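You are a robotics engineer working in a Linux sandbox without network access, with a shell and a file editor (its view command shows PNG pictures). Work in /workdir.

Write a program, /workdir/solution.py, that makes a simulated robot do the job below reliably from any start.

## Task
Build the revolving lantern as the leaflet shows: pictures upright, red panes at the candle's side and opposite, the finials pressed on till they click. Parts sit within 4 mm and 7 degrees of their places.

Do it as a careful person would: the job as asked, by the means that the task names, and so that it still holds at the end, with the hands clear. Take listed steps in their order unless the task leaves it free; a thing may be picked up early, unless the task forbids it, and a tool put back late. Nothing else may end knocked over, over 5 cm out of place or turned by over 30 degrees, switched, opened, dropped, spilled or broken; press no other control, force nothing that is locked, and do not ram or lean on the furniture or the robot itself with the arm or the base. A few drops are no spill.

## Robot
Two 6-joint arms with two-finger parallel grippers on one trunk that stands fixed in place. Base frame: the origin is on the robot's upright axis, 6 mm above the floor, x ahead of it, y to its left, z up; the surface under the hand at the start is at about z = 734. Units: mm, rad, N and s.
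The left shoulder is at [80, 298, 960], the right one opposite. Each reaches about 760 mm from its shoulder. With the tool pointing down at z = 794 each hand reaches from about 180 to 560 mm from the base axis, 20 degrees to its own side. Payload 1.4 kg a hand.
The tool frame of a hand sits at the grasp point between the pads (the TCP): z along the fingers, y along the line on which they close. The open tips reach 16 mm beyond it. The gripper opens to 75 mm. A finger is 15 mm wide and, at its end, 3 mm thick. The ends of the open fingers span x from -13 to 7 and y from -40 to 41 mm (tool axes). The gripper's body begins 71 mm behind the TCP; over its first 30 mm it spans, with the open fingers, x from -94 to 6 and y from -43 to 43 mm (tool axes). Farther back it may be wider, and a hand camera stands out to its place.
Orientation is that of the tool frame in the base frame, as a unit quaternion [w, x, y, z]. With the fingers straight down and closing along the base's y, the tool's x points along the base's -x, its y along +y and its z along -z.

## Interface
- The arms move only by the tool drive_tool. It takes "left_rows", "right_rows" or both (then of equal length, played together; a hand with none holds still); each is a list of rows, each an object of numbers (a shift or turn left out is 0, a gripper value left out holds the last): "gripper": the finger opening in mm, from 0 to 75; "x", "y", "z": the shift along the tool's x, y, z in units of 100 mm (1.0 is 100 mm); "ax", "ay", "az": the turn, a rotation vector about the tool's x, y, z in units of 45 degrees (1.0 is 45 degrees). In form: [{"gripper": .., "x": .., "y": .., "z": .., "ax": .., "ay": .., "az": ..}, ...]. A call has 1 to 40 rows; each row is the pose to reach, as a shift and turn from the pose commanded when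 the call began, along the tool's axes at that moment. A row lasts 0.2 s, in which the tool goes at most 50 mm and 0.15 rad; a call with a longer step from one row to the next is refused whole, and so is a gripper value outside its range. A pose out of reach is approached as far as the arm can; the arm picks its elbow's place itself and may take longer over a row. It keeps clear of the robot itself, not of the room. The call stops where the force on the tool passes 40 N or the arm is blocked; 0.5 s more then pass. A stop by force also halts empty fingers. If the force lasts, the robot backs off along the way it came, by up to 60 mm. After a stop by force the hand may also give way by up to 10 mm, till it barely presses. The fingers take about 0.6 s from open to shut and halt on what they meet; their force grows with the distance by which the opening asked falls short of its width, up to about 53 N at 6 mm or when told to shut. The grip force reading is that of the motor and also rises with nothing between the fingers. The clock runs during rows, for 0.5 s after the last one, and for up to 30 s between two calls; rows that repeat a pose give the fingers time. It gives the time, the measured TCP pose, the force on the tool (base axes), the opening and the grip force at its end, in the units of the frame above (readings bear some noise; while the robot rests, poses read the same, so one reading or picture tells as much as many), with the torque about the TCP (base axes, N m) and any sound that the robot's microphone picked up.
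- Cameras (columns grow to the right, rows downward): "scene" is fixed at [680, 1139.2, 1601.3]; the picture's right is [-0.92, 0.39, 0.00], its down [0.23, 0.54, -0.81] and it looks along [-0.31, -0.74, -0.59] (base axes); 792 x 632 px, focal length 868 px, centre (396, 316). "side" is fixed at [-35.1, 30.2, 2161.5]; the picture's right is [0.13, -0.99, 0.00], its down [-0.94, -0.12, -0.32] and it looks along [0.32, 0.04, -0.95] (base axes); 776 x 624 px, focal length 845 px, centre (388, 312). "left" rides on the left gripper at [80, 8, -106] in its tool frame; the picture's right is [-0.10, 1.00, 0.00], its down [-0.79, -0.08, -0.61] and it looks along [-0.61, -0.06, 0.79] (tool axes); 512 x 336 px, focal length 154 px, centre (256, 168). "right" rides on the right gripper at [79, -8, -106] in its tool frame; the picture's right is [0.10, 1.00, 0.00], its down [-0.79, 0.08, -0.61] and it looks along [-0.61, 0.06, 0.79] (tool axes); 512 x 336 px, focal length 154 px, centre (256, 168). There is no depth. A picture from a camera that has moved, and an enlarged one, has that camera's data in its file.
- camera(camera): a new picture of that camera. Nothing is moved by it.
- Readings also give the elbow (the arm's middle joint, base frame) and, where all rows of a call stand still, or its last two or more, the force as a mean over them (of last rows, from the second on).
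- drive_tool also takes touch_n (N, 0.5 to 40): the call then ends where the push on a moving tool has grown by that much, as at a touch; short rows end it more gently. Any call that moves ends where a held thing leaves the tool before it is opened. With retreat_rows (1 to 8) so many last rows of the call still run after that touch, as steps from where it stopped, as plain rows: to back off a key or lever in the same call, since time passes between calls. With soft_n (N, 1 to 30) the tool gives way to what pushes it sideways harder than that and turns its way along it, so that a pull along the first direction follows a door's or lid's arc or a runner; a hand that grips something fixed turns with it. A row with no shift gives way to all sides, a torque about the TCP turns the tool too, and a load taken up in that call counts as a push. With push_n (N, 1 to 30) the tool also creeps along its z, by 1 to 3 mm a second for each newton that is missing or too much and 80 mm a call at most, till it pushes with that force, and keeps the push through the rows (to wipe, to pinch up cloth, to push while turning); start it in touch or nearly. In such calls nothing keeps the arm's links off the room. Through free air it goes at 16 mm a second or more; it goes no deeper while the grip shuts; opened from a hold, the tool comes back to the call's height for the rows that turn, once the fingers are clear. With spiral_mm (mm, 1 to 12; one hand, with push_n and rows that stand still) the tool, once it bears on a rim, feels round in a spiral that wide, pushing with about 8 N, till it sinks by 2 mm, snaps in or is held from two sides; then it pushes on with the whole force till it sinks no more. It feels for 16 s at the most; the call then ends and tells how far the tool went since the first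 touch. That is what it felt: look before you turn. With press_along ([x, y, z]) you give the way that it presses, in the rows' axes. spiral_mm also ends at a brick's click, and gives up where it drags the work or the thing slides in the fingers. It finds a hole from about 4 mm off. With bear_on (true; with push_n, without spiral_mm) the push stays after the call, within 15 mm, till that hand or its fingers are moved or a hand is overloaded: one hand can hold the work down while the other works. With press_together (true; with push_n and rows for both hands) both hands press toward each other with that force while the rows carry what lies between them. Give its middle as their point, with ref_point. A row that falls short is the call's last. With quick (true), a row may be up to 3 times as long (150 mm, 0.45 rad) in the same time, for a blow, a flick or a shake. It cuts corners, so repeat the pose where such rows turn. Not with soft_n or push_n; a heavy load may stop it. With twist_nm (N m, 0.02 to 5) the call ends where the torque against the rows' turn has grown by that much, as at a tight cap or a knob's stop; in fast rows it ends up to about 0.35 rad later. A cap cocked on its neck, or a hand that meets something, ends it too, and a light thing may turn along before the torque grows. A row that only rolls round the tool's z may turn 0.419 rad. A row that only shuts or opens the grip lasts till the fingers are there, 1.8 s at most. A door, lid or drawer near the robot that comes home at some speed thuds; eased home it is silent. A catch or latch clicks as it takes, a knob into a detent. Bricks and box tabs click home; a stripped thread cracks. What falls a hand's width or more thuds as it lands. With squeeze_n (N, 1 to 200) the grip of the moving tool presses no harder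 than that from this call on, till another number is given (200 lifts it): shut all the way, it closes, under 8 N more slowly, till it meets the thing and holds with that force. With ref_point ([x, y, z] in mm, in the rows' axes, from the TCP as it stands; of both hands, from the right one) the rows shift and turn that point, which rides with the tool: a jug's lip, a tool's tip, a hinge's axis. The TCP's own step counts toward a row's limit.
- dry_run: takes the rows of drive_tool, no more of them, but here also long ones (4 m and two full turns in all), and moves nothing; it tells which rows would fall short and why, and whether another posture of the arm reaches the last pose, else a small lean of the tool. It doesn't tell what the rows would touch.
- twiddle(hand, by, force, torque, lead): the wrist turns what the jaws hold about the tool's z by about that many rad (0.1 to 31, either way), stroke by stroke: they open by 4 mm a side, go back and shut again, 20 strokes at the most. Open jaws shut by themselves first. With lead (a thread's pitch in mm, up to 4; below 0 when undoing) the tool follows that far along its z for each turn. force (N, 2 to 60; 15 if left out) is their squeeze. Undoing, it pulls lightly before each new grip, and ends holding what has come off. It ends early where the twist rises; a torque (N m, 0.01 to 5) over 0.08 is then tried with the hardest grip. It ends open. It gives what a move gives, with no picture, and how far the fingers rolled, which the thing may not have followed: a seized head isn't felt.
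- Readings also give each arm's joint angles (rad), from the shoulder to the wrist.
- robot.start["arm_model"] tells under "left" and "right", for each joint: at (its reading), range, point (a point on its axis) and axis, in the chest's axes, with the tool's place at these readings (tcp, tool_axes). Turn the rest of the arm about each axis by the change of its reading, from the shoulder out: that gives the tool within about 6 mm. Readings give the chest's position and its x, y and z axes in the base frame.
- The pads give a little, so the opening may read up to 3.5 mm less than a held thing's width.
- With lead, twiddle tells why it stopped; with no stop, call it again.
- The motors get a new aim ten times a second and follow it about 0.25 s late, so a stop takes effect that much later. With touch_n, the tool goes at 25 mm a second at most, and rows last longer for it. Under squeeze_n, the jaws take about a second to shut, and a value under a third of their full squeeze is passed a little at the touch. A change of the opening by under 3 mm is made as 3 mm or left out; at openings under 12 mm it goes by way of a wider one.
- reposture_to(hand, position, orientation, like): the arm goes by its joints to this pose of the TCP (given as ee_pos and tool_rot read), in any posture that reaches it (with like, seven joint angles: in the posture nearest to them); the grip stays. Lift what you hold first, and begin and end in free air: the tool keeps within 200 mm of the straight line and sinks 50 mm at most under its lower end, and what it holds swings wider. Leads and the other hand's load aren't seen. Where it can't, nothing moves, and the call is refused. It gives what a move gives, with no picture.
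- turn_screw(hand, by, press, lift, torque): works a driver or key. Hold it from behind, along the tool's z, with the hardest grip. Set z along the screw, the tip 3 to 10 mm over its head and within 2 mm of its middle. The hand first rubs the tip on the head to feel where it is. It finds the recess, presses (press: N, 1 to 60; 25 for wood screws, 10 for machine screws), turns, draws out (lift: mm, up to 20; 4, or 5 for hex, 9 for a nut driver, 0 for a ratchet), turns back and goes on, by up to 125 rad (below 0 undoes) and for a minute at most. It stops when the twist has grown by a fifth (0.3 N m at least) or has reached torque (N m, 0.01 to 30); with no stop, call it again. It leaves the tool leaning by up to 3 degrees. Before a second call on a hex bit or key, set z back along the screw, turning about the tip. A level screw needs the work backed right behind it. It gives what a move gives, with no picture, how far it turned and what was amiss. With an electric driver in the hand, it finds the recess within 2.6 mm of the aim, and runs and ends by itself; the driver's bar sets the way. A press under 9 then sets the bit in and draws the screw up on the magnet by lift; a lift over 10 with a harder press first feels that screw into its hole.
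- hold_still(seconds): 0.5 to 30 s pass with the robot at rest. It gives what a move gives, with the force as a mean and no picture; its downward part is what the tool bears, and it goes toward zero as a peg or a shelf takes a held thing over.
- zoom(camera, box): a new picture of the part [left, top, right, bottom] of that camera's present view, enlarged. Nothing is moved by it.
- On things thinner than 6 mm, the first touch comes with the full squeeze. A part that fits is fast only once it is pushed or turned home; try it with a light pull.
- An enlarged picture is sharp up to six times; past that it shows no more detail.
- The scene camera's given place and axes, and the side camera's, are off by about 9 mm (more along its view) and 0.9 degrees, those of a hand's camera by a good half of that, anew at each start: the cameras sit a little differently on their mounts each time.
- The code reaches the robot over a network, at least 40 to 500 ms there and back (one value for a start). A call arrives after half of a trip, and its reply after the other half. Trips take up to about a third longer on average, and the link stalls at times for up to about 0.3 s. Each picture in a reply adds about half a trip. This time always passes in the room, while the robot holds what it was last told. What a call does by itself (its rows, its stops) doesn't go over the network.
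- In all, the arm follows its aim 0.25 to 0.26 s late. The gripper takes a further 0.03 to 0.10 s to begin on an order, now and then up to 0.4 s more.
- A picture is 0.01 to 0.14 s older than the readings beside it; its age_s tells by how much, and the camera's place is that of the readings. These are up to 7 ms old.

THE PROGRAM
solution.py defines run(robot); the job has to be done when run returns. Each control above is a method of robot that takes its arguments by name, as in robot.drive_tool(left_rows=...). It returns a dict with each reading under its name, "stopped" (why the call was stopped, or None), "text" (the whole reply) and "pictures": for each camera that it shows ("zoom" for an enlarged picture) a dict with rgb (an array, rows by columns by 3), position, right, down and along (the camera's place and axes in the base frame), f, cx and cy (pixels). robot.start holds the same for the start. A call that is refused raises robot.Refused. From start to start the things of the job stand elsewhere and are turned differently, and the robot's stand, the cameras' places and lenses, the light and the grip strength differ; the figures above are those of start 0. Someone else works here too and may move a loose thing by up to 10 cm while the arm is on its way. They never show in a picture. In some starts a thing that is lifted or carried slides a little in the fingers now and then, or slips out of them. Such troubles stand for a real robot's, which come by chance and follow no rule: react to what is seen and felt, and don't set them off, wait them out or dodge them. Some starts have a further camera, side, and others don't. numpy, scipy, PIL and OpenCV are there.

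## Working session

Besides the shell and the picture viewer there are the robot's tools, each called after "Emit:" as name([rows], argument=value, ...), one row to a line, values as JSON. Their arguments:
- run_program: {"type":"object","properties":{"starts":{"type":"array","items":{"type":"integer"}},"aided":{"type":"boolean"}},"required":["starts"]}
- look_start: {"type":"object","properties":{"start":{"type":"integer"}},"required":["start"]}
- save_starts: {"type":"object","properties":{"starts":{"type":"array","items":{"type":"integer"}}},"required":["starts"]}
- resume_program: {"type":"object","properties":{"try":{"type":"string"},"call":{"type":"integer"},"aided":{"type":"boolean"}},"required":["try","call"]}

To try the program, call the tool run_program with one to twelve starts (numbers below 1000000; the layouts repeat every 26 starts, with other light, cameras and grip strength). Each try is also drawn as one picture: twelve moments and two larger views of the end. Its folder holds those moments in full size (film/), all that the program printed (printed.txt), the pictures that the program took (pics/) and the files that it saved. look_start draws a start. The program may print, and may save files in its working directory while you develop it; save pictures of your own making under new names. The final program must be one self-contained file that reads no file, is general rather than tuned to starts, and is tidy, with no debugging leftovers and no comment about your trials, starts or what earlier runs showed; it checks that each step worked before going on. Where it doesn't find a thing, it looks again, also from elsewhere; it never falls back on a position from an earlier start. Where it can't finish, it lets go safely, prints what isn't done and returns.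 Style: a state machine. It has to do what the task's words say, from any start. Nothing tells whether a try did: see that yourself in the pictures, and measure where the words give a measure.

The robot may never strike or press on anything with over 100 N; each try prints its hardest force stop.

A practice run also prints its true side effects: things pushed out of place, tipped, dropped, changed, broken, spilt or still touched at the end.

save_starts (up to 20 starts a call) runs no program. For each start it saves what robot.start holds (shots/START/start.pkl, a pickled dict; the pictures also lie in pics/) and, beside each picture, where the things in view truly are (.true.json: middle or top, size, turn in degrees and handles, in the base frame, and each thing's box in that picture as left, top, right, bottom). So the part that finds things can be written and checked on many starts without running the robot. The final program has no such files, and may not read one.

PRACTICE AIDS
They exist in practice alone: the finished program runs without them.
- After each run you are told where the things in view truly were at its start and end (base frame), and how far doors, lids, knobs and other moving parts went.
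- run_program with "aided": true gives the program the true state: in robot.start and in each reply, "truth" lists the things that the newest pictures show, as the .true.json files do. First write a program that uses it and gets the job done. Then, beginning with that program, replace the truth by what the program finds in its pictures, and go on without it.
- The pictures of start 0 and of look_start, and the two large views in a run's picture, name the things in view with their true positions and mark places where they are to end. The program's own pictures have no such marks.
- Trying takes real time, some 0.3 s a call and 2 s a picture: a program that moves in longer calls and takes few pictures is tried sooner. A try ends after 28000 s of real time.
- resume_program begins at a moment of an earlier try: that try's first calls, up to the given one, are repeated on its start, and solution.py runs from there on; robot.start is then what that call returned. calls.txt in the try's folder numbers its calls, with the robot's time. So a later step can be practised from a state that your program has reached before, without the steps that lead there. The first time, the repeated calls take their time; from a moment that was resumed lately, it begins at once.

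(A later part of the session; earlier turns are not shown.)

```bash
cd /workdir && mkdir -p tmp && cat > tmp/ov.py <<'E'
import pickle,json,numpy as np,cv2
from PIL import Image
for s in range(40):
    d=pickle.load(open(f'shots/{s}/start.pkl','rb'))
    th={}
    for c in d['pictures']:
        for t in json.load(open(f'shots/{s}/pics/000_{c}.true.json'))['things']:
            th[(t['name'],tuple(t['centre']))]=t
    print('==',s,list(d['pictures']),[ (c,p['rgb'].shape[:2],p['f'],p['position'].round().tolist()) for c,p in d['pictures'].items() if c in('scene','side','left')], d['left_ee_pos'],d['right_ee_pos'])
    if s<27:
        names=sorted(set(k[0] for k in th))
        for n in names:
            print('   ',n, [t['size'] for k,t in th.items() if k[0]==n][0],' '.join(f"{[int(x) for x in t['centre']]}/{t['yaw']:.0f}/{t['tilt']}" for k,t in th.items() if k[0]==n))
E
python3 tmp/ov.py
```

```text
== 0 ['scene', 'right', 'left', 'side'] [('scene', (632, 792), 868.2, [680.0, 1139.0, 1601.0]), ('left', (336, 512), 154.3, [212.0, 275.0, 1105.0]), ('side', (624, 776), 844.7, [-35.0, 30.0, 2162.0])] [291.3, 267.4, 999.6] [308.1, -382.6, 955.6]
    battery candle [28.0, 28.0, 46.0] [407, -93, 757]/6/0
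    finial [19.0, 19.0, 26.0] [290, 78, 743]/153/88 [443, 62, 743]/-85/88 [249, -133, 743]/54/88
    lantern base [152.0, 152.0, 20.0] [494, 278, 744]/75/0
    lantern pane [101.0, 3.0, 122.0] [427, 462, 803]/-93/2 [463, 460, 803]/-93/2 [503, 458, 803]/-93/2 [539, 456, 803]/-93/2
    lantern post [18.0, 18.0, 161.0] [537, -36, 822]/-87/0 [540, -91, 822]/-87/0 [543, -146, 822]/-87/0 [545, -200, 822]/-87/0
    spindle [18.0, 18.0, 137.0] [534, 19, 810]/-87/0
    top frame [148.0, 148.0, 10.0] [312, 474, 739]/-5/0
    vane wheel [73.0, 73.0, 66.0] [336, 159, 767]/-112/0
== 1 ['scene', 'right', 'left', 'side'] [('scene', (632, 792), 821.7, [307.0, -504.0, 1620.0]), ('left', (336, 512), 154.3, [264.0, 315.0, 1075.0]), ('side', (624, 776), 646.9, [226.0, 201.0, 1819.0])] [344.4, 306.6, 969.3] [306.4, -378.6, 964.0]
    battery candle [28.0, 28.0, 46.0] [514, -150, 768]/-170/0
    finial [19.0, 19.0, 26.0] [348, 90, 755]/-53/88 [326, 20, 755]/-126/88 [424, -22, 755]/99/88
    lantern base [152.0, 152.0, 20.0] [332, 230, 755]/-74/0
    lantern pane [101.0, 3.0, 122.0] [432, 440, 814]/-65/2 [465, 455, 814]/-65/2 [501, 471, 814]/-65/2 [534, 487, 814]/-65/2
    lantern post [18.0, 18.0, 161.0] [615, 119, 834]/-80/0 [625, 65, 834]/-80/0 [635, 11, 834]/-80/0 [645, -43, 834]/-80/0
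    spindle [18.0, 18.0, 137.0] [606, 173, 822]/-80/0
    top frame [148.0, 148.0, 10.0] [295, 412, 750]/22/0
    vane wheel [73.0, 73.0, 66.0] [494, 21, 778]/73/0
== 2 ['scene', 'right', 'left', 'side'] [('scene', (632, 792), 849.6, [829.0, -514.0, 1514.0]), ('left', (336, 512), 154.3, [202.0, 187.0, 1114.0]), ('side', (624, 776), 654.5, [222.0, 1.0, 1831.0])] [282.6, 177.5, 1009.0] [296.2, -409.1, 968.8]
    battery candle [28.0, 28.0, 46.0] [371, -137, 771]/-134/0
    finial [19.0, 19.0, 26.0] [248, 15, 757]/72/88 [331, 7, 757]/107/88 [328, -93, 757]/-5/88
    lantern base [152.0, 152.0, 20.0] [358, 146, 758]/-75/0
    lantern pane [101.0, 3.0, 122.0] [432, 412, 817]/-83/2 [468, 416, 817]/-83/2 [507, 421, 817]/-83/2 [543, 425, 817]/-83/2
    lantern post [18.0, 18.0, 161.0] [551, -5, 836]/-76/0 [564, -58, 836]/-76/0 [578, -112, 836]/-76/0 [591, -165, 836]/-76/0
    spindle [18.0, 18.0, 137.0] [538, 48, 824]/-76/0
    top frame [148.0, 148.0, 10.0] [326, 338, 753]/-177/0
    vane wheel [73.0, 73.0, 66.0] [461, -226, 781]/-83/0
== 3 ['scene', 'right', 'left', 'side'] [('scene', (632, 792), 747.7, [688.0, -566.0, 1600.0]), ('left', (336, 512), 154.3, [263.0, 206.0, 1064.0]), ('side', (624, 776), 857.2, [-21.0, 127.0, 2157.0])] [342.6, 198.4, 958.1] [286.2, -424.9, 956.3]
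    battery candle [28.0, 28.0, 46.0] [426, -249, 758]/135/0
    finial [19.0, 19.0, 26.0] [273, 3, 744]/167/88 [261, -108, 744]/166/88 [313, -115, 744]/42/88
    lantern base [152.0, 152.0, 20.0] [462, 169, 745]/-80/0
    lantern pane [101.0, 3.0, 122.0] [580, 408, 804]/-118/2 [611, 390, 804]/-118/2 [646, 372, 804]/-118/2 [678, 355, 804]/-118/2
    lantern post [18.0, 18.0, 161.0] [519, -121, 824]/-94/0 [515, -176, 824]/-94/0 [511, -231, 824]/-94/0 [507, -286, 824]/-94/0
    spindle [18.0, 18.0, 137.0] [523, -66, 812]/-94/0
    top frame [148.0, 148.0, 10.0] [424, 422, 740]/-30/0
    vane wheel [73.0, 73.0, 66.0] [430, 1, 768]/-157/0
== 4 ['scene', 'right', 'left', 'side'] [('scene', (632, 792), 660.1, [579.0, -605.0, 1628.0]), ('left', (336, 512), 154.3, [188.0, 66.0, 1072.0]), ('side', (624, 776), 652.8, [178.0, 115.0, 1784.0])] [267.9, 57.7, 967.3] [242.9, -486.3, 1013.4]
    battery candle [28.0, 28.0, 46.0] [434, -287, 766]/155/0
    finial [19.0, 19.0, 26.0] [330, -249, 753]/33/88 [320, -156, 753]/-139/88 [323, -309, 753]/-178/88
    lantern base [152.0, 152.0, 20.0] [458, -2, 753]/-71/0
    lantern pane [101.0, 3.0, 122.0] [517, 314, 812]/-97/2 [552, 310, 812]/-97/2 [592, 305, 812]/-97/2 [628, 301, 812]/-97/2
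    lantern post [18.0, 18.0, 161.0] [571, -227, 832]/-84/0 [576, -282, 832]/-84/0 [582, -337, 832]/-84/0 [588, -392, 832]/-84/0
    spindle [18.0, 18.0, 137.0] [565, -173, 820]/-84/0
    top frame [148.0, 148.0, 10.0] [370, 256, 748]/-113/0
    vane wheel [73.0, 73.0, 66.0] [416, -197, 776]/-117/0
== 5 ['scene', 'right', 'left', 'side'] [('scene', (632, 792), 649.4, [292.0, 655.0, 1611.0]), ('left', (336, 512), 154.3, [168.0, 490.0, 1114.0]), ('side', (624, 776), 808.1, [31.0, 25.0, 1796.0])] [246.5, 483.5, 1007.7] [278.6, -444.0, 953.2]
    battery candle [28.0, 28.0, 46.0] [363, -151, 755]/23/0
    finial [19.0, 19.0, 26.0] [419, -97, 741]/35/88 [270, -64, 741]/-13/88 [318, -85, 741]/-170/88
    lantern base [152.0, 152.0, 20.0] [386, 50, 742]/154/0
    lantern pane [101.0, 3.0, 122.0] [605, 350, 801]/-74/2 [639, 360, 801]/-74/2 [678, 371, 801]/-74/2 [712, 381, 801]/-74/2
    lantern post [18.0, 18.0, 161.0] [519, -170, 820]/-115/0 [496, -220, 820]/-115/0 [473, -270, 820]/-115/0 [451, -320, 820]/-115/0
    spindle [18.0, 18.0, 137.0] [542, -120, 808]/-115/0
    top frame [148.0, 148.0, 10.0] [444, 344, 737]/141/0
    vane wheel [73.0, 73.0, 66.0] [246, -318, 765]/171/0
== 6 ['scene', 'right', 'left', 'side'] [('scene', (632, 792), 852.6, [440.0, -780.0, 1906.0]), ('left', (336, 512), 154.3, [186.0, 69.0, 1064.0]), ('side', (624, 776), 687.3, [215.0, 72.0, 1790.0])] [265.1, 59.7, 958.5] [329.5, -216.6, 958.2]
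    battery candle [28.0, 28.0, 46.0] [353, -364, 757]/-50/0
    finial [19.0, 19.0, 26.0] [398, -86, 744]/-147/88 [254, -264, 744]/46/88 [292, -403, 744]/160/88
    lantern base [152.0, 152.0, 20.0] [502, 23, 744]/-178/0
    lantern pane [101.0, 3.0, 122.0] [609, 276, 803]/-107/2 [643, 265, 803]/-107/2 [681, 254, 803]/-107/2 [715, 243, 803]/-107/2
    lantern post [18.0, 18.0, 161.0] [532, -269, 823]/-99/0 [523, -324, 823]/-99/0 [515, -378, 823]/-99/0 [506, -432, 823]/-99/0
    spindle [18.0, 18.0, 137.0] [540, -215, 811]/-99/0
    top frame [148.0, 148.0, 10.0] [453, 287, 739]/-41/0
    vane wheel [73.0, 73.0, 66.0] [424, -167, 767]/-12/0
== 7 ['scene', 'right', 'left', 'side'] [('scene', (632, 792), 696.8, [401.0, -655.0, 1405.0]), ('left', (336, 512), 154.3, [266.0, 247.0, 1072.0]), ('side', (624, 776), 857.2, [127.0, -5.0, 2128.0])] [345.6, 239.0, 966.9] [264.7, -68.1, 966.8]
    battery candle [28.0, 28.0, 46.0] [572, -271, 766]/-166/0
    finial [19.0, 19.0, 26.0] [344, 33, 753]/-47/88 [454, -95, 753]/-127/88 [514, -203, 753]/119/88
    lantern base [152.0, 152.0, 20.0] [539, 237, 753]/38/0
    lantern pane [101.0, 3.0, 122.0] [418, 443, 812]/-74/2 [453, 453, 812]/-74/2 [491, 464, 812]/-74/2 [525, 474, 812]/-74/2
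    lantern post [18.0, 18.0, 161.0] [620, 49, 832]/-77/0 [633, -4, 832]/-77/0 [645, -58, 832]/-77/0 [658, -111, 832]/-77/0
    spindle [18.0, 18.0, 137.0] [607, 103, 820]/-77/0
    top frame [148.0, 148.0, 10.0] [330, 296, 748]/-166/0
    vane wheel [73.0, 73.0, 66.0] [341, 137, 776]/124/0
== 8 ['scene', 'right', 'left', 'side'] [('scene', (632, 792), 760.7, [797.0, -386.0, 1590.0]), ('left', (336, 512), 154.3, [242.0, 431.0, 1075.0]), ('side', (624, 776), 792.7, [-45.0, 360.0, 2149.0])] [321.5, 424.3, 969.0] [315.9, -347.2, 965.4]
    battery candle [28.0, 28.0, 46.0] [439, -124, 769]/-155/0
    finial [19.0, 19.0, 26.0] [412, 129, 755]/-167/88 [445, 86, 755]/24/88 [442, 2, 755]/-132/88
    lantern base [152.0, 152.0, 20.0] [313, 327, 756]/100/0
    lantern pane [101.0, 3.0, 122.0] [370, 539, 815]/-68/2 [403, 553, 815]/-68/2 [440, 568, 815]/-68/2 [473, 581, 815]/-68/2
    lantern post [18.0, 18.0, 161.0] [544, 81, 834]/-60/0 [571, 33, 834]/-60/0 [598, -14, 834]/-60/0 [626, -62, 834]/-60/0
    spindle [18.0, 18.0, 137.0] [517, 129, 822]/-60/0
    top frame [148.0, 148.0, 10.0] [231, 511, 751]/-66/0
    vane wheel [73.0, 73.0, 66.0] [482, 288, 779]/132/0
== 9 ['scene', 'right', 'left', 'side'] [('scene', (632, 792), 677.6, [912.0, -438.0, 1496.0]), ('left', (336, 512), 154.3, [292.0, 269.0, 1068.0]), ('side', (624, 776), 846.4, [98.0, -628.0, 1957.0])] [372.1, 260.1, 963.0] [301.0, -398.8, 959.7]
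    battery candle [28.0, 28.0, 46.0] [455, -80, 762]/-41/0
    finial [19.0, 19.0, 26.0] [336, -17, 752]/-102/0 [374, -2, 748]/-98/88 [383, -107, 748]/-14/88
    lantern base [152.0, 152.0, 20.0] [443, 178, 749]/-96/0
    lantern pane [101.0, 3.0, 122.0] [394, 485, 808]/-72/2 [428, 497, 808]/-72/2 [466, 509, 808]/-72/2 [500, 520, 808]/-72/2
    lantern post [18.0, 18.0, 161.0] [543, -37, 827]/-80/0 [553, -91, 827]/-80/0 [562, -145, 827]/-80/0 [571, -199, 827]/-80/0
    spindle [18.0, 18.0, 137.0] [534, 18, 815]/-80/0
    top frame [148.0, 148.0, 10.0] [286, 378, 744]/94/0
    vane wheel [73.0, 73.0, 66.0] [662, -99, 772]/159/0
== 10 ['scene', 'right', 'left', 'side'] [('scene', (632, 792), 660.0, [622.0, -682.0, 1436.0]), ('left', (336, 512), 154.3, [226.0, 140.0, 1076.0]), ('side', (624, 776), 857.2, [100.0, 210.0, 2133.0])] [305.6, 130.6, 970.0] [303.3, -136.0, 969.4]
    battery candle [28.0, 28.0, 46.0] [485, -366, 769]/-71/0
    finial [19.0, 19.0, 26.0] [381, -29, 755]/166/88 [257, -12, 755]/32/88 [270, -177, 755]/-154/88
    lantern base [152.0, 152.0, 20.0] [364, 130, 756]/177/0
    lantern pane [101.0, 3.0, 122.0] [569, 387, 815]/-125/2 [599, 366, 815]/-125/2 [631, 343, 815]/-125/2 [661, 323, 815]/-125/2
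    lantern post [18.0, 18.0, 161.0] [503, -136, 834]/-96/0 [498, -191, 834]/-96/0 [493, -246, 834]/-96/0 [487, -301, 834]/-96/0
    spindle [18.0, 18.0, 137.0] [509, -82, 822]/-96/0
    top frame [148.0, 148.0, 10.0] [385, 347, 751]/-81/0
    vane wheel [73.0, 73.0, 66.0] [355, -125, 779]/-99/0
== 11 ['scene', 'right', 'left', 'side'] [('scene', (632, 792), 695.1, [675.0, 654.0, 1511.0]), ('left', (336, 512), 154.3, [171.0, 486.0, 1124.0]), ('side', (624, 776), 857.2, [-101.0, -116.0, 2090.0])] [250.8, 478.5, 1018.9] [274.2, -446.6, 1003.6]
    battery candle [28.0, 28.0, 46.0] [321, -116, 754]/-161/0
    finial [19.0, 19.0, 26.0] [311, 77, 741]/-150/88 [242, 12, 741]/-178/88 [346, -230, 741]/-69/88
    lantern base [152.0, 152.0, 20.0] [490, 78, 741]/-92/0
    lantern pane [101.0, 3.0, 122.0] [564, 336, 800]/-108/2 [598, 324, 800]/-108/2 [636, 312, 800]/-108/2 [670, 301, 800]/-108/2
    lantern post [18.0, 18.0, 161.0] [527, -121, 820]/-90/0 [527, -176, 820]/-90/0 [527, -231, 820]/-90/0 [527, -286, 820]/-90/0
    spindle [18.0, 18.0, 137.0] [527, -66, 808]/-90/0
    top frame [148.0, 148.0, 10.0] [382, 338, 736]/-65/0
    vane wheel [73.0, 73.0, 66.0] [406, -70, 764]/-177/0
== 12 ['scene', 'right', 'left', 'side'] [('scene', (632, 792), 581.4, [54.0, 441.0, 1673.0]), ('left', (336, 512), 154.3, [181.0, 476.0, 1106.0]), ('side', (624, 776), 672.9, [147.0, -213.0, 1799.0])] [261.0, 469.1, 1000.7] [265.0, -458.6, 956.0]
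    battery candle [28.0, 28.0, 46.0] [410, -297, 758]/43/0
    finial [19.0, 19.0, 26.0] [451, -176, 744]/-15/88 [384, -78, 744]/127/88 [334, -144, 744]/91/88
    lantern base [152.0, 152.0, 20.0] [454, 57, 745]/-56/0
    lantern pane [101.0, 3.0, 122.0] [558, 377, 804]/-130/2 [585, 354, 804]/-130/2 [615, 329, 804]/-130/2 [643, 305, 804]/-130/2
    lantern post [18.0, 18.0, 161.0] [546, -180, 823]/-99/0 [537, -234, 823]/-99/0 [529, -289, 823]/-99/0 [520, -343, 823]/-99/0
    spindle [18.0, 18.0, 137.0] [554, -126, 811]/-99/0
    top frame [148.0, 148.0, 10.0] [388, 324, 740]/6/0
    vane wheel [73.0, 73.0, 66.0] [290, -383, 768]/172/0
== 13 ['scene', 'right', 'left', 'side'] [('scene', (632, 792), 636.8, [888.0, 619.0, 1537.0]), ('left', (336, 512), 154.3, [255.0, 217.0, 1073.0]), ('side', (624, 776), 590.8, [90.0, 205.0, 1821.0])] [334.8, 208.5, 967.6] [284.7, -431.9, 990.4]
    battery candle [28.0, 28.0, 46.0] [394, -239, 767]/-46/0
    finial [19.0, 19.0, 26.0] [366, -115, 753]/37/88 [305, -115, 753]/-144/88 [376, -162, 753]/-164/88
    lantern base [152.0, 152.0, 20.0] [319, 102, 754]/-87/0
    lantern pane [101.0, 3.0, 122.0] [505, 373, 813]/-101/2 [540, 366, 813]/-101/2 [579, 358, 813]/-101/2 [615, 351, 813]/-101/2
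    lantern post [18.0, 18.0, 161.0] [503, -70, 832]/-97/0 [496, -125, 832]/-97/0 [490, -180, 832]/-97/0 [483, -234, 832]/-97/0
    spindle [18.0, 18.0, 137.0] [509, -16, 820]/-97/0
    top frame [148.0, 148.0, 10.0] [384, 427, 749]/93/0
    vane wheel [73.0, 73.0, 66.0] [703, -218, 777]/-75/0
== 14 ['scene', 'right', 'left', 'side'] [('scene', (632, 792), 607.3, [796.0, 372.0, 1674.0]), ('left', (336, 512), 154.3, [262.0, 206.0, 1079.0]), ('side', (624, 776), 857.2, [-29.0, 1022.0, 1558.0])] [341.2, 198.6, 973.3] [268.2, -451.9, 972.5]
    battery candle [28.0, 28.0, 46.0] [327, -170, 773]/-116/0
    finial [19.0, 19.0, 26.0] [244, -80, 759]/6/88 [302, -227, 759]/-96/88 [362, -245, 759]/-22/88
    lantern base [152.0, 152.0, 20.0] [457, 95, 760]/-91/0
    lantern pane [101.0, 3.0, 122.0] [473, 310, 819]/-79/2 [508, 317, 819]/-79/2 [547, 325, 819]/-79/2 [582, 332, 819]/-79/2
    lantern post [18.0, 18.0, 161.0] [552, -120, 838]/-89/0 [553, -175, 838]/-89/0 [554, -230, 838]/-89/0 [555, -285, 838]/-89/0
    spindle [18.0, 18.0, 137.0] [550, -65, 826]/-89/0
    top frame [148.0, 148.0, 10.0] [332, 291, 755]/-90/0
    vane wheel [73.0, 73.0, 66.0] [340, -57, 783]/37/0
== 15 ['scene', 'right', 'left', 'side'] [('scene', (632, 792), 683.5, [797.0, 470.0, 1548.0]), ('left', (336, 512), 154.3, [279.0, 177.0, 1062.0]), ('side', (624, 776), 668.3, [397.0, -461.0, 1596.0])] [358.2, 168.9, 958.0] [354.8, -171.0, 956.9]
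    battery candle [28.0, 28.0, 46.0] [496, -251, 756]/119/0
    finial [19.0, 19.0, 26.0] [311, 140, 742]/15/88 [376, -48, 742]/89/88 [321, -225, 742]/18/88
    lantern base [152.0, 152.0, 20.0] [473, 100, 743]/-167/0
    lantern pane [101.0, 3.0, 122.0] [462, 296, 802]/-100/2 [497, 290, 802]/-100/2 [536, 283, 802]/-100/2 [572, 277, 802]/-100/2
    lantern post [18.0, 18.0, 161.0] [625, -89, 822]/-83/0 [631, -144, 822]/-83/0 [638, -199, 822]/-83/0 [644, -253, 822]/-83/0
    spindle [18.0, 18.0, 137.0] [619, -35, 810]/-83/0
    top frame [148.0, 148.0, 10.0] [309, 311, 738]/171/0
    vane wheel [73.0, 73.0, 66.0] [476, -141, 766]/47/0
== 16 ['scene', 'right', 'left', 'side'] [('scene', (632, 792), 803.7, [610.0, -705.0, 1495.0]), ('left', (336, 512), 154.3, [250.0, 226.0, 1097.0]), ('side', (624, 776), 776.2, [-14.0, 305.0, 2121.0])] [328.9, 216.7, 991.5] [278.2, -439.2, 963.0]
    battery candle [28.0, 28.0, 46.0] [383, -332, 764]/-178/0
    finial [19.0, 19.0, 26.0] [351, -79, 751]/-73/88 [256, -180, 751]/157/88 [266, -101, 751]/120/88
    lantern base [152.0, 152.0, 20.0] [364, 109, 751]/172/0
    lantern pane [101.0, 3.0, 122.0] [431, 403, 810]/-97/2 [466, 399, 810]/-97/2 [506, 394, 810]/-97/2 [542, 390, 810]/-97/2
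    lantern post [18.0, 18.0, 161.0] [450, -159, 830]/-69/0 [470, -210, 830]/-69/0 [489, -261, 830]/-69/0 [509, -313, 830]/-69/0
    spindle [18.0, 18.0, 137.0] [430, -107, 818]/-69/0
    top frame [148.0, 148.0, 10.0] [294, 369, 746]/9/0
    vane wheel [73.0, 73.0, 66.0] [544, 69, 774]/-9/0
== 17 ['scene', 'right', 'left', 'side'] [('scene', (632, 792), 593.3, [369.0, 804.0, 1372.0]), ('left', (336, 512), 154.3, [184.0, 78.0, 1113.0]), ('side', (624, 776), 523.7, [652.0, 240.0, 1805.0])] [262.7, 69.0, 1007.1] [334.3, -209.0, 990.0]
    battery candle [28.0, 28.0, 46.0] [467, -451, 761]/113/0
    finial [19.0, 19.0, 26.0] [308, -89, 748]/58/88 [325, -216, 748]/46/88 [269, -227, 748]/25/88
    lantern base [152.0, 152.0, 20.0] [488, 76, 748]/-34/0
    lantern pane [101.0, 3.0, 122.0] [681, 236, 807]/-91/2 [717, 235, 807]/-91/2 [757, 235, 807]/-91/2 [793, 234, 807]/-91/2
    lantern post [18.0, 18.0, 161.0] [570, -207, 827]/-114/0 [548, -257, 827]/-114/0 [526, -307, 827]/-114/0 [504, -358, 827]/-114/0
    spindle [18.0, 18.0, 137.0] [592, -156, 815]/-114/0
    top frame [148.0, 148.0, 10.0] [513, 337, 743]/14/0
    vane wheel [73.0, 73.0, 66.0] [430, -122, 771]/53/0
== 18 ['scene', 'right', 'left', 'side'] [('scene', (632, 792), 841.2, [382.0, -600.0, 1557.0]), ('left', (336, 512), 154.3, [211.0, 276.0, 1138.0]), ('side', (624, 776), 649.8, [513.0, 150.0, 1853.0])] [290.6, 267.8, 1032.2] [300.4, -395.9, 955.7]
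    battery candle [28.0, 28.0, 46.0] [499, -76, 756]/-103/0
    finial [19.0, 19.0, 26.0] [450, 97, 743]/-83/88 [430, -50, 743]/29/88 [458, 36, 743]/-69/88
    lantern base [152.0, 152.0, 20.0] [352, 212, 743]/104/0
    lantern pane [101.0, 3.0, 122.0] [351, 448, 802]/-62/2 [383, 465, 802]/-62/2 [418, 484, 802]/-62/2 [450, 500, 802]/-62/2
    lantern post [18.0, 18.0, 161.0] [607, -5, 822]/-48/0 [643, -46, 822]/-48/0 [680, -87, 822]/-48/0 [716, -128, 822]/-48/0
    spindle [18.0, 18.0, 137.0] [570, 36, 810]/-48/0
    top frame [148.0, 148.0, 10.0] [541, 247, 738]/-146/0
    vane wheel [73.0, 73.0, 66.0] [386, 22, 766]/126/0
== 19 ['scene', 'right', 'left', 'side'] [('scene', (632, 792), 720.3, [648.0, -556.0, 1654.0]), ('left', (336, 512), 154.3, [272.0, 187.0, 1060.0]), ('side', (624, 776), 709.2, [11.0, 868.0, 1120.0])] [351.7, 178.3, 954.4] [277.2, -443.0, 992.5]
    battery candle [28.0, 28.0, 46.0] [338, -266, 753]/-54/0
    finial [19.0, 19.0, 26.0] [351, -53, 740]/177/88 [315, -119, 740]/152/88 [236, -118, 740]/-97/88
    lantern base [152.0, 152.0, 20.0] [501, 114, 740]/-24/0
    lantern pane [101.0, 3.0, 122.0] [624, 372, 799]/-129/2 [652, 350, 799]/-129/2 [683, 325, 799]/-129/2 [711, 302, 799]/-129/2
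    lantern post [18.0, 18.0, 161.0] [504, -169, 819]/-98/0 [496, -223, 819]/-98/0 [487, -277, 819]/-98/0 [479, -332, 819]/-98/0
    spindle [18.0, 18.0, 137.0] [512, -114, 807]/-98/0
    top frame [148.0, 148.0, 10.0] [461, 386, 735]/119/0
    vane wheel [73.0, 73.0, 66.0] [334, 81, 763]/-101/0
== 20 ['scene', 'right', 'left', 'side'] [('scene', (632, 792), 827.4, [697.0, -698.0, 1502.0]), ('left', (336, 512), 154.3, [286.0, 226.0, 1072.0]), ('side', (624, 776), 641.7, [163.0, 202.0, 1841.0])] [365.5, 217.1, 966.6] [274.5, -448.6, 963.7]
    battery candle [28.0, 28.0, 46.0] [393, -298, 765]/65/0
    finial [19.0, 19.0, 26.0] [253, -4, 752]/83/88 [396, -54, 752]/131/88 [305, -105, 752]/81/88
    lantern base [152.0, 152.0, 20.0] [421, 71, 752]/85/0
    lantern pane [101.0, 3.0, 122.0] [585, 418, 811]/-100/2 [620, 412, 811]/-100/2 [659, 405, 811]/-100/2 [695, 398, 811]/-100/2
    lantern post [18.0, 18.0, 161.0] [494, -150, 831]/-94/0 [490, -205, 831]/-94/0 [487, -260, 831]/-94/0 [483, -315, 831]/-94/0
    spindle [18.0, 18.0, 137.0] [497, -95, 819]/-94/0
    top frame [148.0, 148.0, 10.0] [399, 338, 747]/-10/0
    vane wheel [73.0, 73.0, 66.0] [283, 173, 775]/114/0
== 21 ['scene', 'right', 'left', 'side'] [('scene', (632, 792), 680.0, [158.0, -494.0, 1666.0]), ('left', (336, 512), 154.3, [193.0, 459.0, 1060.0]), ('side', (624, 776), 857.2, [-86.0, 79.0, 2106.0])] [272.8, 452.5, 954.8] [305.9, -130.4, 956.9]
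    battery candle [28.0, 28.0, 46.0] [396, -280, 756]/-39/0
    finial [19.0, 19.0, 26.0] [330, -18, 743]/-103/88 [307, -169, 743]/54/88 [248, -231, 743]/-161/88
    lantern base [152.0, 152.0, 20.0] [464, 26, 743]/7/0
    lantern pane [101.0, 3.0, 122.0] [492, 321, 802]/-73/2 [526, 331, 802]/-73/2 [564, 343, 802]/-73/2 [598, 354, 802]/-73/2
    lantern post [18.0, 18.0, 161.0] [538, -162, 822]/-83/0 [545, -216, 822]/-83/0 [552, -271, 822]/-83/0 [559, -325, 822]/-83/0
    spindle [18.0, 18.0, 137.0] [531, -107, 810]/-83/0
    top frame [148.0, 148.0, 10.0] [322, 224, 738]/4/0
    vane wheel [73.0, 73.0, 66.0] [400, -399, 766]/126/0
== 22 ['scene', 'right', 'left', 'side'] [('scene', (632, 792), 775.1, [176.0, -418.0, 1700.0]), ('left', (336, 512), 154.3, [241.0, 238.0, 1068.0]), ('side', (624, 776), 857.2, [75.0, 84.0, 2186.0])] [320.6, 230.1, 962.7] [291.8, -411.2, 961.4]
    battery candle [28.0, 28.0, 46.0] [390, -266, 762]/15/0
    finial [19.0, 19.0, 26.0] [489, 17, 748]/61/88 [434, -48, 752]/-113/0 [314, -83, 748]/134/88
    lantern base [152.0, 152.0, 20.0] [444, 162, 749]/100/0
    lantern pane [101.0, 3.0, 122.0] [454, 420, 808]/-58/2 [485, 440, 808]/-58/2 [518, 461, 808]/-58/2 [549, 480, 808]/-58/2
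    lantern post [18.0, 18.0, 161.0] [564, -95, 828]/-68/0 [584, -146, 828]/-68/0 [604, -197, 828]/-68/0 [625, -248, 828]/-68/0
    spindle [18.0, 18.0, 137.0] [543, -44, 816]/-68/0
    top frame [148.0, 148.0, 10.0] [299, 474, 744]/-83/0
    vane wheel [73.0, 73.0, 66.0] [446, -132, 772]/-147/0
== 23 ['scene', 'right', 'left', 'side'] [('scene', (632, 792), 701.0, [883.0, -379.0, 1610.0]), ('left', (336, 512), 154.3, [264.0, 205.0, 1071.0]), ('side', (624, 776), 857.2, [23.0, 31.0, 2132.0])] [343.7, 197.3, 966.2] [285.3, -431.0, 1014.1]
    battery candle [28.0, 28.0, 46.0] [457, -240, 765]/22/0
    finial [19.0, 19.0, 26.0] [359, -30, 752]/16/88 [485, -117, 752]/10/88 [406, -142, 752]/-27/88
    lantern base [152.0, 152.0, 20.0] [426, 145, 752]/-124/0
    lantern pane [101.0, 3.0, 122.0] [491, 378, 811]/-77/2 [526, 386, 811]/-77/2 [565, 395, 811]/-77/2 [600, 404, 811]/-77/2
    lantern post [18.0, 18.0, 161.0] [616, -41, 831]/-95/0 [611, -96, 831]/-95/0 [606, -151, 831]/-95/0 [602, -206, 831]/-95/0
    spindle [18.0, 18.0, 137.0] [620, 13, 819]/-95/0
    top frame [148.0, 148.0, 10.0] [355, 350, 747]/-179/0
    vane wheel [73.0, 73.0, 66.0] [440, -323, 775]/-4/0
== 24 ['scene', 'right', 'left', 'side'] [('scene', (632, 792), 868.2, [916.0, 696.0, 1801.0]), ('left', (336, 512), 154.3, [242.0, 95.0, 1062.0]), ('side', (624, 776), 826.3, [178.0, 138.0, 1780.0])] [322.0, 85.3, 957.2] [374.2, -237.3, 955.7]
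    battery candle [28.0, 28.0, 46.0] [345, -335, 755]/84/0
    finial [19.0, 19.0, 26.0] [347, -77, 742]/-15/88 [351, -252, 742]/-156/88 [246, -256, 742]/87/88
    lantern base [152.0, 152.0, 20.0] [510, -48, 742]/-108/0
    lantern pane [101.0, 3.0, 122.0] [531, 195, 801]/-110/2 [565, 183, 801]/-110/2 [603, 169, 801]/-110/2 [636, 157, 801]/-110/2
    lantern post [18.0, 18.0, 161.0] [513, -239, 821]/-104/0 [500, -293, 821]/-104/0 [487, -346, 821]/-104/0 [474, -400, 821]/-104/0
    spindle [18.0, 18.0, 137.0] [526, -186, 809]/-104/0
    top frame [148.0, 148.0, 10.0] [411, 228, 737]/175/0
    vane wheel [73.0, 73.0, 66.0] [599, -392, 765]/30/0
== 25 ['scene', 'right', 'left', 'side'] [('scene', (632, 792), 651.0, [810.0, -367.0, 1663.0]), ('left', (336, 512), 154.3, [177.0, 103.0, 1117.0]), ('side', (624, 776), 857.2, [43.0, 1046.0, 1614.0])] [257.0, 94.7, 1012.6] [296.2, -154.3, 971.0]
    battery candle [28.0, 28.0, 46.0] [431, -359, 770]/167/0
    finial [19.0, 19.0, 26.0] [371, -99, 757]/154/88 [406, -223, 757]/74/88 [357, -232, 757]/-93/88
    lantern base [152.0, 152.0, 20.0] [540, 88, 757]/101/0
    lantern pane [101.0, 3.0, 122.0] [620, 363, 816]/-89/2 [656, 363, 816]/-89/2 [696, 364, 816]/-89/2 [732, 364, 816]/-89/2
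    lantern post [18.0, 18.0, 161.0] [483, -125, 836]/-92/0 [482, -180, 836]/-92/0 [480, -235, 836]/-92/0 [479, -290, 836]/-92/0
    spindle [18.0, 18.0, 137.0] [485, -70, 824]/-92/0
    top frame [148.0, 148.0, 10.0] [444, 360, 752]/162/0
    vane wheel [73.0, 73.0, 66.0] [375, 126, 780]/43/0
== 26 ['scene', 'right', 'left', 'side'] [('scene', (632, 792), 748.3, [792.0, -463.0, 1531.0]), ('left', (336, 512), 154.3, [219.0, 266.0, 1125.0]), ('side', (624, 776), 776.0, [33.0, 324.0, 2156.0])] [298.5, 258.7, 1019.9] [308.5, -382.8, 980.1]
    battery candle [28.0, 28.0, 46.0] [407, -93, 754]/6/0
    finial [19.0, 19.0, 26.0] [290, 78, 740]/153/88 [443, 62, 740]/-85/88 [249, -133, 740]/54/88
    lantern base [152.0, 152.0, 20.0] [494, 278, 741]/75/0
    lantern pane [101.0, 3.0, 122.0] [428, 461, 800]/-93/2 [463, 460, 800]/-93/2 [503, 458, 800]/-93/2 [539, 456, 800]/-93/2
    lantern post [18.0, 18.0, 161.0] [537, -36, 819]/-87/0 [540, -91, 819]/-87/0 [543, -146, 819]/-87/0 [545, -201, 819]/-87/0
    spindle [18.0, 18.0, 137.0] [534, 19, 807]/-87/0
    top frame [148.0, 148.0, 10.0] [312, 474, 736]/-5/0
    vane wheel [73.0, 73.0, 66.0] [336, 159, 764]/-112/0
== 27 ['scene', 'right', 'left', 'side'] [('scene', (632, 792), 787.6, [427.0, -526.0, 1610.0]), ('left', (336, 512), 154.3, [248.0, 361.0, 1099.0]), ('side', (624, 776), 857.2, [-26.0, 195.0, 2110.0])] [328.5, 353.4, 993.6] [308.4, -379.7, 964.4]
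== 28 ['scene', 'right', 'left', 'side'] [('scene', (632, 792), 698.6, [618.0, 778.0, 1395.0]), ('left', (336, 512), 154.3, [248.0, 229.0, 1076.0]), ('side', (624, 776), 857.2, [33.0, 143.0, 2141.0])] [329.0, 219.8, 971.4] [296.1, -408.9, 968.4]
== 29 ['scene', 'right', 'left', 'side'] [('scene', (632, 792), 547.0, [253.0, 618.0, 1675.0]), ('left', (336, 512), 154.3, [154.0, 506.0, 1066.0]), ('side', (624, 776), 590.7, [152.0, 8.0, 1849.0])] [233.2, 499.7, 960.7] [288.9, -426.7, 1008.2]
== 30 ['scene', 'right', 'left', 'side'] [('scene', (632, 792), 627.5, [799.0, 532.0, 1490.0]), ('left', (336, 512), 154.3, [240.0, 101.0, 1069.0]), ('side', (624, 776), 592.5, [236.0, -173.0, 1803.0])] [319.9, 91.3, 963.8] [242.1, -485.3, 1012.7]
== 31 ['scene', 'right', 'left', 'side'] [('scene', (632, 792), 811.4, [876.0, 632.0, 1971.0]), ('left', (336, 512), 154.3, [224.0, 146.0, 1122.0]), ('side', (624, 776), 857.2, [25.0, 47.0, 2175.0])] [303.4, 136.9, 1016.6] [275.9, -441.3, 963.9]
== 32 ['scene', 'right', 'left', 'side'] [('scene', (632, 792), 642.9, [386.0, -717.0, 1496.0]), ('left', (336, 512), 154.3, [187.0, 64.0, 1078.0]), ('side', (624, 776), 851.3, [113.0, 230.0, 2120.0])] [266.6, 56.8, 972.2] [287.3, -168.6, 1014.4]
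== 33 ['scene', 'right', 'left', 'side'] [('scene', (632, 792), 618.8, [722.0, -349.0, 1618.0]), ('left', (336, 512), 154.3, [255.0, 218.0, 1064.0]), ('side', (624, 776), 857.2, [39.0, 399.0, 2059.0])] [333.7, 208.1, 958.2] [268.7, -41.1, 959.2]
== 34 ['scene', 'right', 'left', 'side'] [('scene', (632, 792), 736.0, [346.0, -431.0, 1671.0]), ('left', (336, 512), 154.3, [167.0, 362.0, 1059.0]), ('side', (624, 776), 781.5, [648.0, 334.0, 1806.0])] [246.0, 354.5, 953.6] [316.6, -348.1, 950.2]
== 35 ['scene', 'right', 'left', 'side'] [('scene', (632, 792), 739.4, [-110.0, 730.0, 1386.0]), ('left', (336, 512), 154.3, [239.0, 241.0, 1071.0]), ('side', (624, 776), 637.8, [167.0, 9.0, 1834.0])] [318.9, 231.5, 966.3] [301.8, -399.2, 962.5]
== 36 ['scene', 'right', 'left', 'side'] [('scene', (632, 792), 868.2, [406.0, 1098.0, 1579.0]), ('left', (336, 512), 154.3, [220.0, 154.0, 1067.0]), ('side', (624, 776), 531.7, [243.0, 119.0, 1807.0])] [301.0, 146.2, 962.3] [305.0, -135.8, 962.2]
== 37 ['scene', 'right', 'left', 'side'] [('scene', (632, 792), 785.6, [185.0, -582.0, 1442.0]), ('left', (336, 512), 154.3, [220.0, 157.0, 1071.0]), ('side', (624, 776), 750.2, [168.0, 113.0, 1752.0])] [300.7, 148.5, 966.3] [320.2, -88.6, 966.5]
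== 38 ['scene', 'right', 'left', 'side'] [('scene', (632, 792), 712.5, [880.0, 519.0, 1483.0]), ('left', (336, 512), 154.3, [210.0, 174.0, 1092.0]), ('side', (624, 776), 684.3, [224.0, 113.0, 1823.0])] [289.7, 165.1, 986.1] [330.9, -517.6, 955.2]
== 39 ['scene', 'right', 'left', 'side'] [('scene', (632, 792), 653.8, [584.0, -626.0, 1608.0]), ('left', (336, 512), 154.3, [253.0, 220.0, 1064.0]), ('side', (624, 776), 536.4, [167.0, 153.0, 1845.0])] [332.7, 210.9, 958.1] [283.8, -431.4, 978.8]
```

```bash
cd /workdir && cat > solution.py <<'E'
def run(robot):
    for box in ([195,40,455,230],[200,55,300,135],[285,62,375,140],[355,72,450,155],[200,125,300,200],[290,135,385,210],[350,140,445,220],
                [410,220,590,300],[310,330,410,410],[120,190,230,300]):
        r=robot.zoom(camera='side',box=box)
    print(r['text'])
    print({k:(v if k!='rgb' else v.shape) for k,v in r['pictures']['zoom'].items()})
    for box in ([205,400,340,520],[130,200,280,380],[240,430,410,620],[310,325,390,405],[370,455,540,590]):
        r=robot.zoom(camera='scene',box=box)
    print(robot.start.get('truth'))
E
```

```text
(no output)
```

Emit:
run_program(starts=[0], aided=true)

```text
start 0: the program ran to its end; ended at 10 s after 15 calls; force stops 0; side effects: none; picture: runs/003_start0/film.png
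truly, at the start (base frame, mm): lantern base middle [494.0, 278.0, 744.0], turned 75.0 degrees; lantern post middle [537.0, -36.0, 822.0], turned -87.0 degrees; lantern post middle [540.0, -91.0, 822.0], turned -87.0 degrees; lantern post middle [543.0, -146.0, 822.0], turned -87.0 degrees; lantern post middle [545.0, -200.0, 822.0], turned -87.0 degrees; lantern pane middle [427.0, 462.0, 803.0], turned -93.0 degrees; lantern pane middle [463.0, 460.0, 803.0], turned -93.0 degrees; lantern pane middle [503.0, 458.0, 803.0], turned -93.0 degrees; lantern pane middle [539.0, 456.0, 803.0], turned -93.0 degrees; battery candle middle [407.0, -93.0, 757.0], turned 6.0 degrees; spindle middle [534.0, 19.0, 810.0], turned -87.0 degrees; vane wheel middle [336.0, 159.0, 767.0], turned -112.0 degrees; top frame middle [312.0, 474.0, 739.0], turned -5.0 degrees; finial middle [290.0, 78.0, 743.0], turned 153.0 degrees; finial middle [443.0, 62.0, 743.0], turned -85.0 degrees; finial middle [249.0, -133.0, 743.0], turned 54.0 degrees
truly, at the end (base frame, mm): lantern base middle [494.0, 278.0, 744.0], turned 75.0 degrees; lantern post middle [537.0, -36.0, 822.0], turned -87.0 degrees; lantern post middle [540.0, -91.0, 822.0], turned -87.0 degrees; lantern post middle [543.0, -146.0, 822.0], turned -87.0 degrees; lantern post middle [545.0, -200.0, 822.0], turned -87.0 degrees; lantern pane middle [427.0, 462.0, 803.0], turned -93.0 degrees; lantern pane middle [463.0, 460.0, 803.0], turned -93.0 degrees; lantern pane middle [503.0, 458.0, 803.0], turned -93.0 degrees; lantern pane middle [539.0, 456.0, 803.0], turned -93.0 degrees; battery candle middle [407.0, -93.0, 757.0], turned 6.0 degrees; spindle middle [534.0, 19.0, 810.0], turned -87.0 degrees; vane wheel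 middle [336.0, 159.0, 767.0], turned -112.0 degrees; top frame middle [312.0, 474.0, 739.0], turned -5.0 degrees; finial middle [290.0, 78.0, 743.0], turned 153.0 degrees; finial middle [443.0, 62.0, 743.0], turned -85.0 degrees; finial middle [249.0, -133.0, 743.0], turned 54.0 degrees
y([ -35.1,   30.2, 2161.5]), 'right': array([ 0.1313, -0.9913,  0.    ]), 'down': array([-0.9377, -0.1242, -0.3246]), 'along': array([ 0.3218,  0.0426, -0.9459]), 'f': 4791.7, 'cx': 1596.3, 'cy': 692.1, 'age_s': 0.039, 'rgb': (624, 776, 3)}
[{'name': 'lantern base', 'centre': [494.0, 278.0, 744.0], 'size': [152.0, 152.0, 20.0], 'yaw': 75.0, 'tilt': 0, 'foot_top_z': [734.0, 754.0]}, {'name': 'lantern post', 'centre': [537.0, -36.0, 822.0], 'size': [18.0, 18.0, 161.0], 'yaw': -87.0, 'tilt': 0, 'foot_top_z': [742.0, 903.0]}, {'name': 'lantern post', 'centre': [540.0, -91.0, 822.0], 'size': [18.0, 18.0, 161.0], 'yaw': -87.0, 'tilt': 0, 'foot_top_z': [742.0, 903.0]}, {'name': 'lantern post', 'centre': [543.0, -146.0, 822.0], 'size': [18.0, 18.0, 161.0], 'yaw': -87.0, 'tilt': 0, 'foot_top_z': [742.0, 903.0]}, {'name': 'lantern post', 'centre': [545.0, -200.0, 822.0], 'size': [18.0, 18.0, 161.0], 'yaw': -87.0, 'tilt': 0, 'foot_top_z': [742.0, 903.0]}, {'name': 'lantern pane', 'centre': [427.0, 462.0, 803.0], 'size': [101.0, 3.0, 122.0], 'yaw': -93.0, 'tilt': 2, 'foot_top_z': [742.0, 864.0]}, {'name': 'lantern pane', 'centre': [463.0, 460.0, 803.0], 'size': [101.0, 3.0, 122.0], 'yaw': -93.0, 'tilt': 2, 'foot_top_z': [742.0, 864.0]}, {'name': 'lantern pane', 'centre': [503.0, 458.0, 803.0], 'size': [101.0, 3.0, 122.0], 'yaw': -93.0, 'tilt': 2, 'foot_top_z': [742.0, 864.0]}, {'name': 'lantern pane', 'centre': [539.0, 456.0, 803.0], 'size': [101.0, 3.0, 122.0], 'yaw': -93.0, 'tilt': 2, 'foot_top_z':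 [742.0, 864.0]}, {'name': 'battery candle', 'centre': [407.0, -93.0, 757.0], 'size': [28.0, 28.0, 46.0], 'yaw': 6.0, 'tilt': 0, 'foot_top_z': [734.0, 780.0]}, {'name': 'spindle', 'centre': [534.0, 19.0, 810.0], 'size': [18.0, 18.0, 137.0], 'yaw': -87.0, 'tilt': 0, 'foot_top_z': [742.0, 879.0]}, {'name': 'vane wheel', 'centre': [336.0, 159.0, 767.0], 'size': [73.0, 73.0, 66.0], 'yaw': -112.0, 'tilt': 0, 'foot_top_z': [734.0, 800.0]}, {'name': 'top frame', 'centre': [312.0, 474.0, 739.0], 'size': [148.0, 148.0, 10.0], 'yaw': -5.0, 'tilt': 0, 'foot_top_z': [734.0, 744.0]}, {'name': 'finial', 'centre': [290.0, 78.0, 743.0], 'size': [19.0, 19.0, 26.0], 'yaw': 153.0, 'tilt': 88, 'foot_top_z': [733.0, 753.0]}, {'name': 'finial', 'centre': [443.0, 62.0, 743.0], 'size': [19.0, 19.0, 26.0], 'yaw': -85.0, 'tilt': 88, 'foot_top_z': [733.0, 753.0]}, {'name': 'finial', 'centre': [249.0, -133.0, 743.0], 'size': [19.0, 19.0, 26.0], 'yaw': 54.0, 'tilt': 88, 'foot_top_z': [733.0, 753.0]}]
```

```bash
cd /workdir && ls -R runs/ | head -60; cat runs/003_start0/calls.txt; head -30 runs/003_start0/printed.txt
```

```text
runs/:
003_start0

runs/003_start0:
calls.txt
film
film.png
pics
printed.txt
solution.py

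runs/003_start0/film:
00_0s.png
01_0s.png
02_0s.png
03_5s.png
04_5s.png
05_5s.png
06_5s.png
07_5s.png
08_5s.png
09_10s.png
10_10s.png
11_10s.png

runs/003_start0/pics:
000_left.json
000_left.png
000_right.json
000_right.png
000_scene.json
000_scene.png
000_side.json
000_side.png
001_zoom.json
001_zoom.png
002_zoom.json
002_zoom.png
003_zoom.json
003_zoom.png
004_zoom.json
004_zoom.png
005_zoom.json
005_zoom.png
006_zoom.json
006_zoom.png
007_zoom.json
007_zoom.png
008_zoom.json
008_zoom.png
009_zoom.json
009_zoom.png
011_zoom.json
011_zoom.png
012_zoom.json
012_zoom.png
013_zoom.json
013_zoom.png
014_zoom.json
014_zoom.png
1 0.2 s zoom
2 0.9 s zoom
3 1.6 s zoom
4 2.2 s zoom
5 2.9 s zoom
6 3.5 s zoom
7 4.1 s zoom
8 4.8 s zoom
9 5.4 s zoom
10 6.0 s zoom
11 6.7 s zoom
12 7.3 s zoom
13 8.0 s zoom
14 8.6 s zoom
15 9.2 s zoom
5.67 times; it has an f, cx and cy of its own
{'position': array([ -35.1,   30.2, 2161.5]), 'right': array([ 0.1313, -0.9913,  0.    ]), 'down': array([-0.9377, -0.1242, -0.3246]), 'along': array([ 0.3218,  0.0426, -0.9459]), 'f': 4791.7, 'cx': 1596.3, 'cy': 692.1, 'age_s': 0.039, 'rgb': (624, 776, 3)}
[{'name': 'lantern base', 'centre': [494.0, 278.0, 744.0], 'size': [152.0, 152.0, 20.0], 'yaw': 75.0, 'tilt': 0, 'foot_top_z': [734.0, 754.0]}, {'name': 'lantern post', 'centre': [537.0, -36.0, 822.0], 'size': [18.0, 18.0, 161.0], 'yaw': -87.0, 'tilt': 0, 'foot_top_z': [742.0, 903.0]}, {'name': 'lantern post', 'centre': [540.0, -91.0, 822.0], 'size': [18.0, 18.0, 161.0], 'yaw': -87.0, 'tilt': 0, 'foot_top_z': [742.0, 903.0]}, {'name': 'lantern post', 'centre': [543.0, -146.0, 822.0], 'size': [18.0, 18.0, 161.0], 'yaw': -87.0, 'tilt': 0, 'foot_top_z': [742.0, 903.0]}, {'name': 'lantern post', 'centre': [545.0, -200.0, 822.0], 'size': [18.0, 18.0, 161.0], 'yaw':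 -87.0, 'tilt': 0, 'foot_top_z': [742.0, 903.0]}, {'name': 'lantern pane', 'centre': [427.0, 462.0, 803.0], 'size': [101.0, 3.0, 122.0], 'yaw': -93.0, 'tilt': 2, 'foot_top_z': [742.0, 864.0]}, {'name': 'lantern pane', 'centre': [463.0, 460.0, 803.0], 'size': [101.0, 3.0, 122.0], 'yaw': -93.0, 'tilt': 2, 'foot_top_z': [742.0, 864.0]}, {'name': 'lantern pane', 'centre': [503.0, 458.0, 803.0], 'size': [101.0, 3.0, 122.0], 'yaw': -93.0, 'tilt': 2, 'foot_top_z': [742.0, 864.0]}, {'name': 'lantern pane', 'centre': [539.0, 456.0, 803.0], 'size': [101.0, 3.0, 122.0], 'yaw': -93.0, 'tilt': 2, 'foot_top_z': [742.0, 864.0]}, {'name': 'battery candle', 'centre': [407.0, -93.0, 757.0], 'size': [28.0, 28.0, 46.0], 'yaw': 6.0, 'tilt': 0, 'foot_top_z': [734.0, 780.0]}, {'name': 'spindle', 'centre': [534.0, 19.0, 810.0], 'size': [18.0, 18.0, 137.0], 'yaw': -87.0, 'tilt': 0, 'foot_top_z': [742.0, 879.0]}, {'name': 'vane wheel', 'centre': [336.0, 159.0, 767.0], 'size': [73.0, 73.0, 66.0], 'yaw': -112.0, 'tilt': 0, 'foot_top_z': [734.0, 800.0]}, {'name': 'top frame', 'centre': [312.0, 474.0, 739.0], 'size': [148.0, 148.0, 10.0], 'yaw': -5.0, 'tilt': 0, 'foot_top_z': [734.0, 744.0]}, {'name': 'finial', 'centre': [290.0, 78.0, 743.0], 'size': [19.0, 19.0, 26.0], 'yaw': 153.0, 'tilt': 88, 'foot_top_z': [733.0, 753.0]}, {'name': 'finial', 'centre': [443.0, 62.0, 743.0], 'size': [19.0, 19.0, 26.0], 'yaw': -85.0, 'tilt': 88, 'foot_top_z': [733.0, 753.0]}, {'name': 'finial', 'centre': [249.0, -133.0, 743.0], 'size': [19.0, 19.0, 26.0], 'yaw': 54.0, 'tilt': 88, 'foot_top_z': [733.0, 753.0]}]
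```

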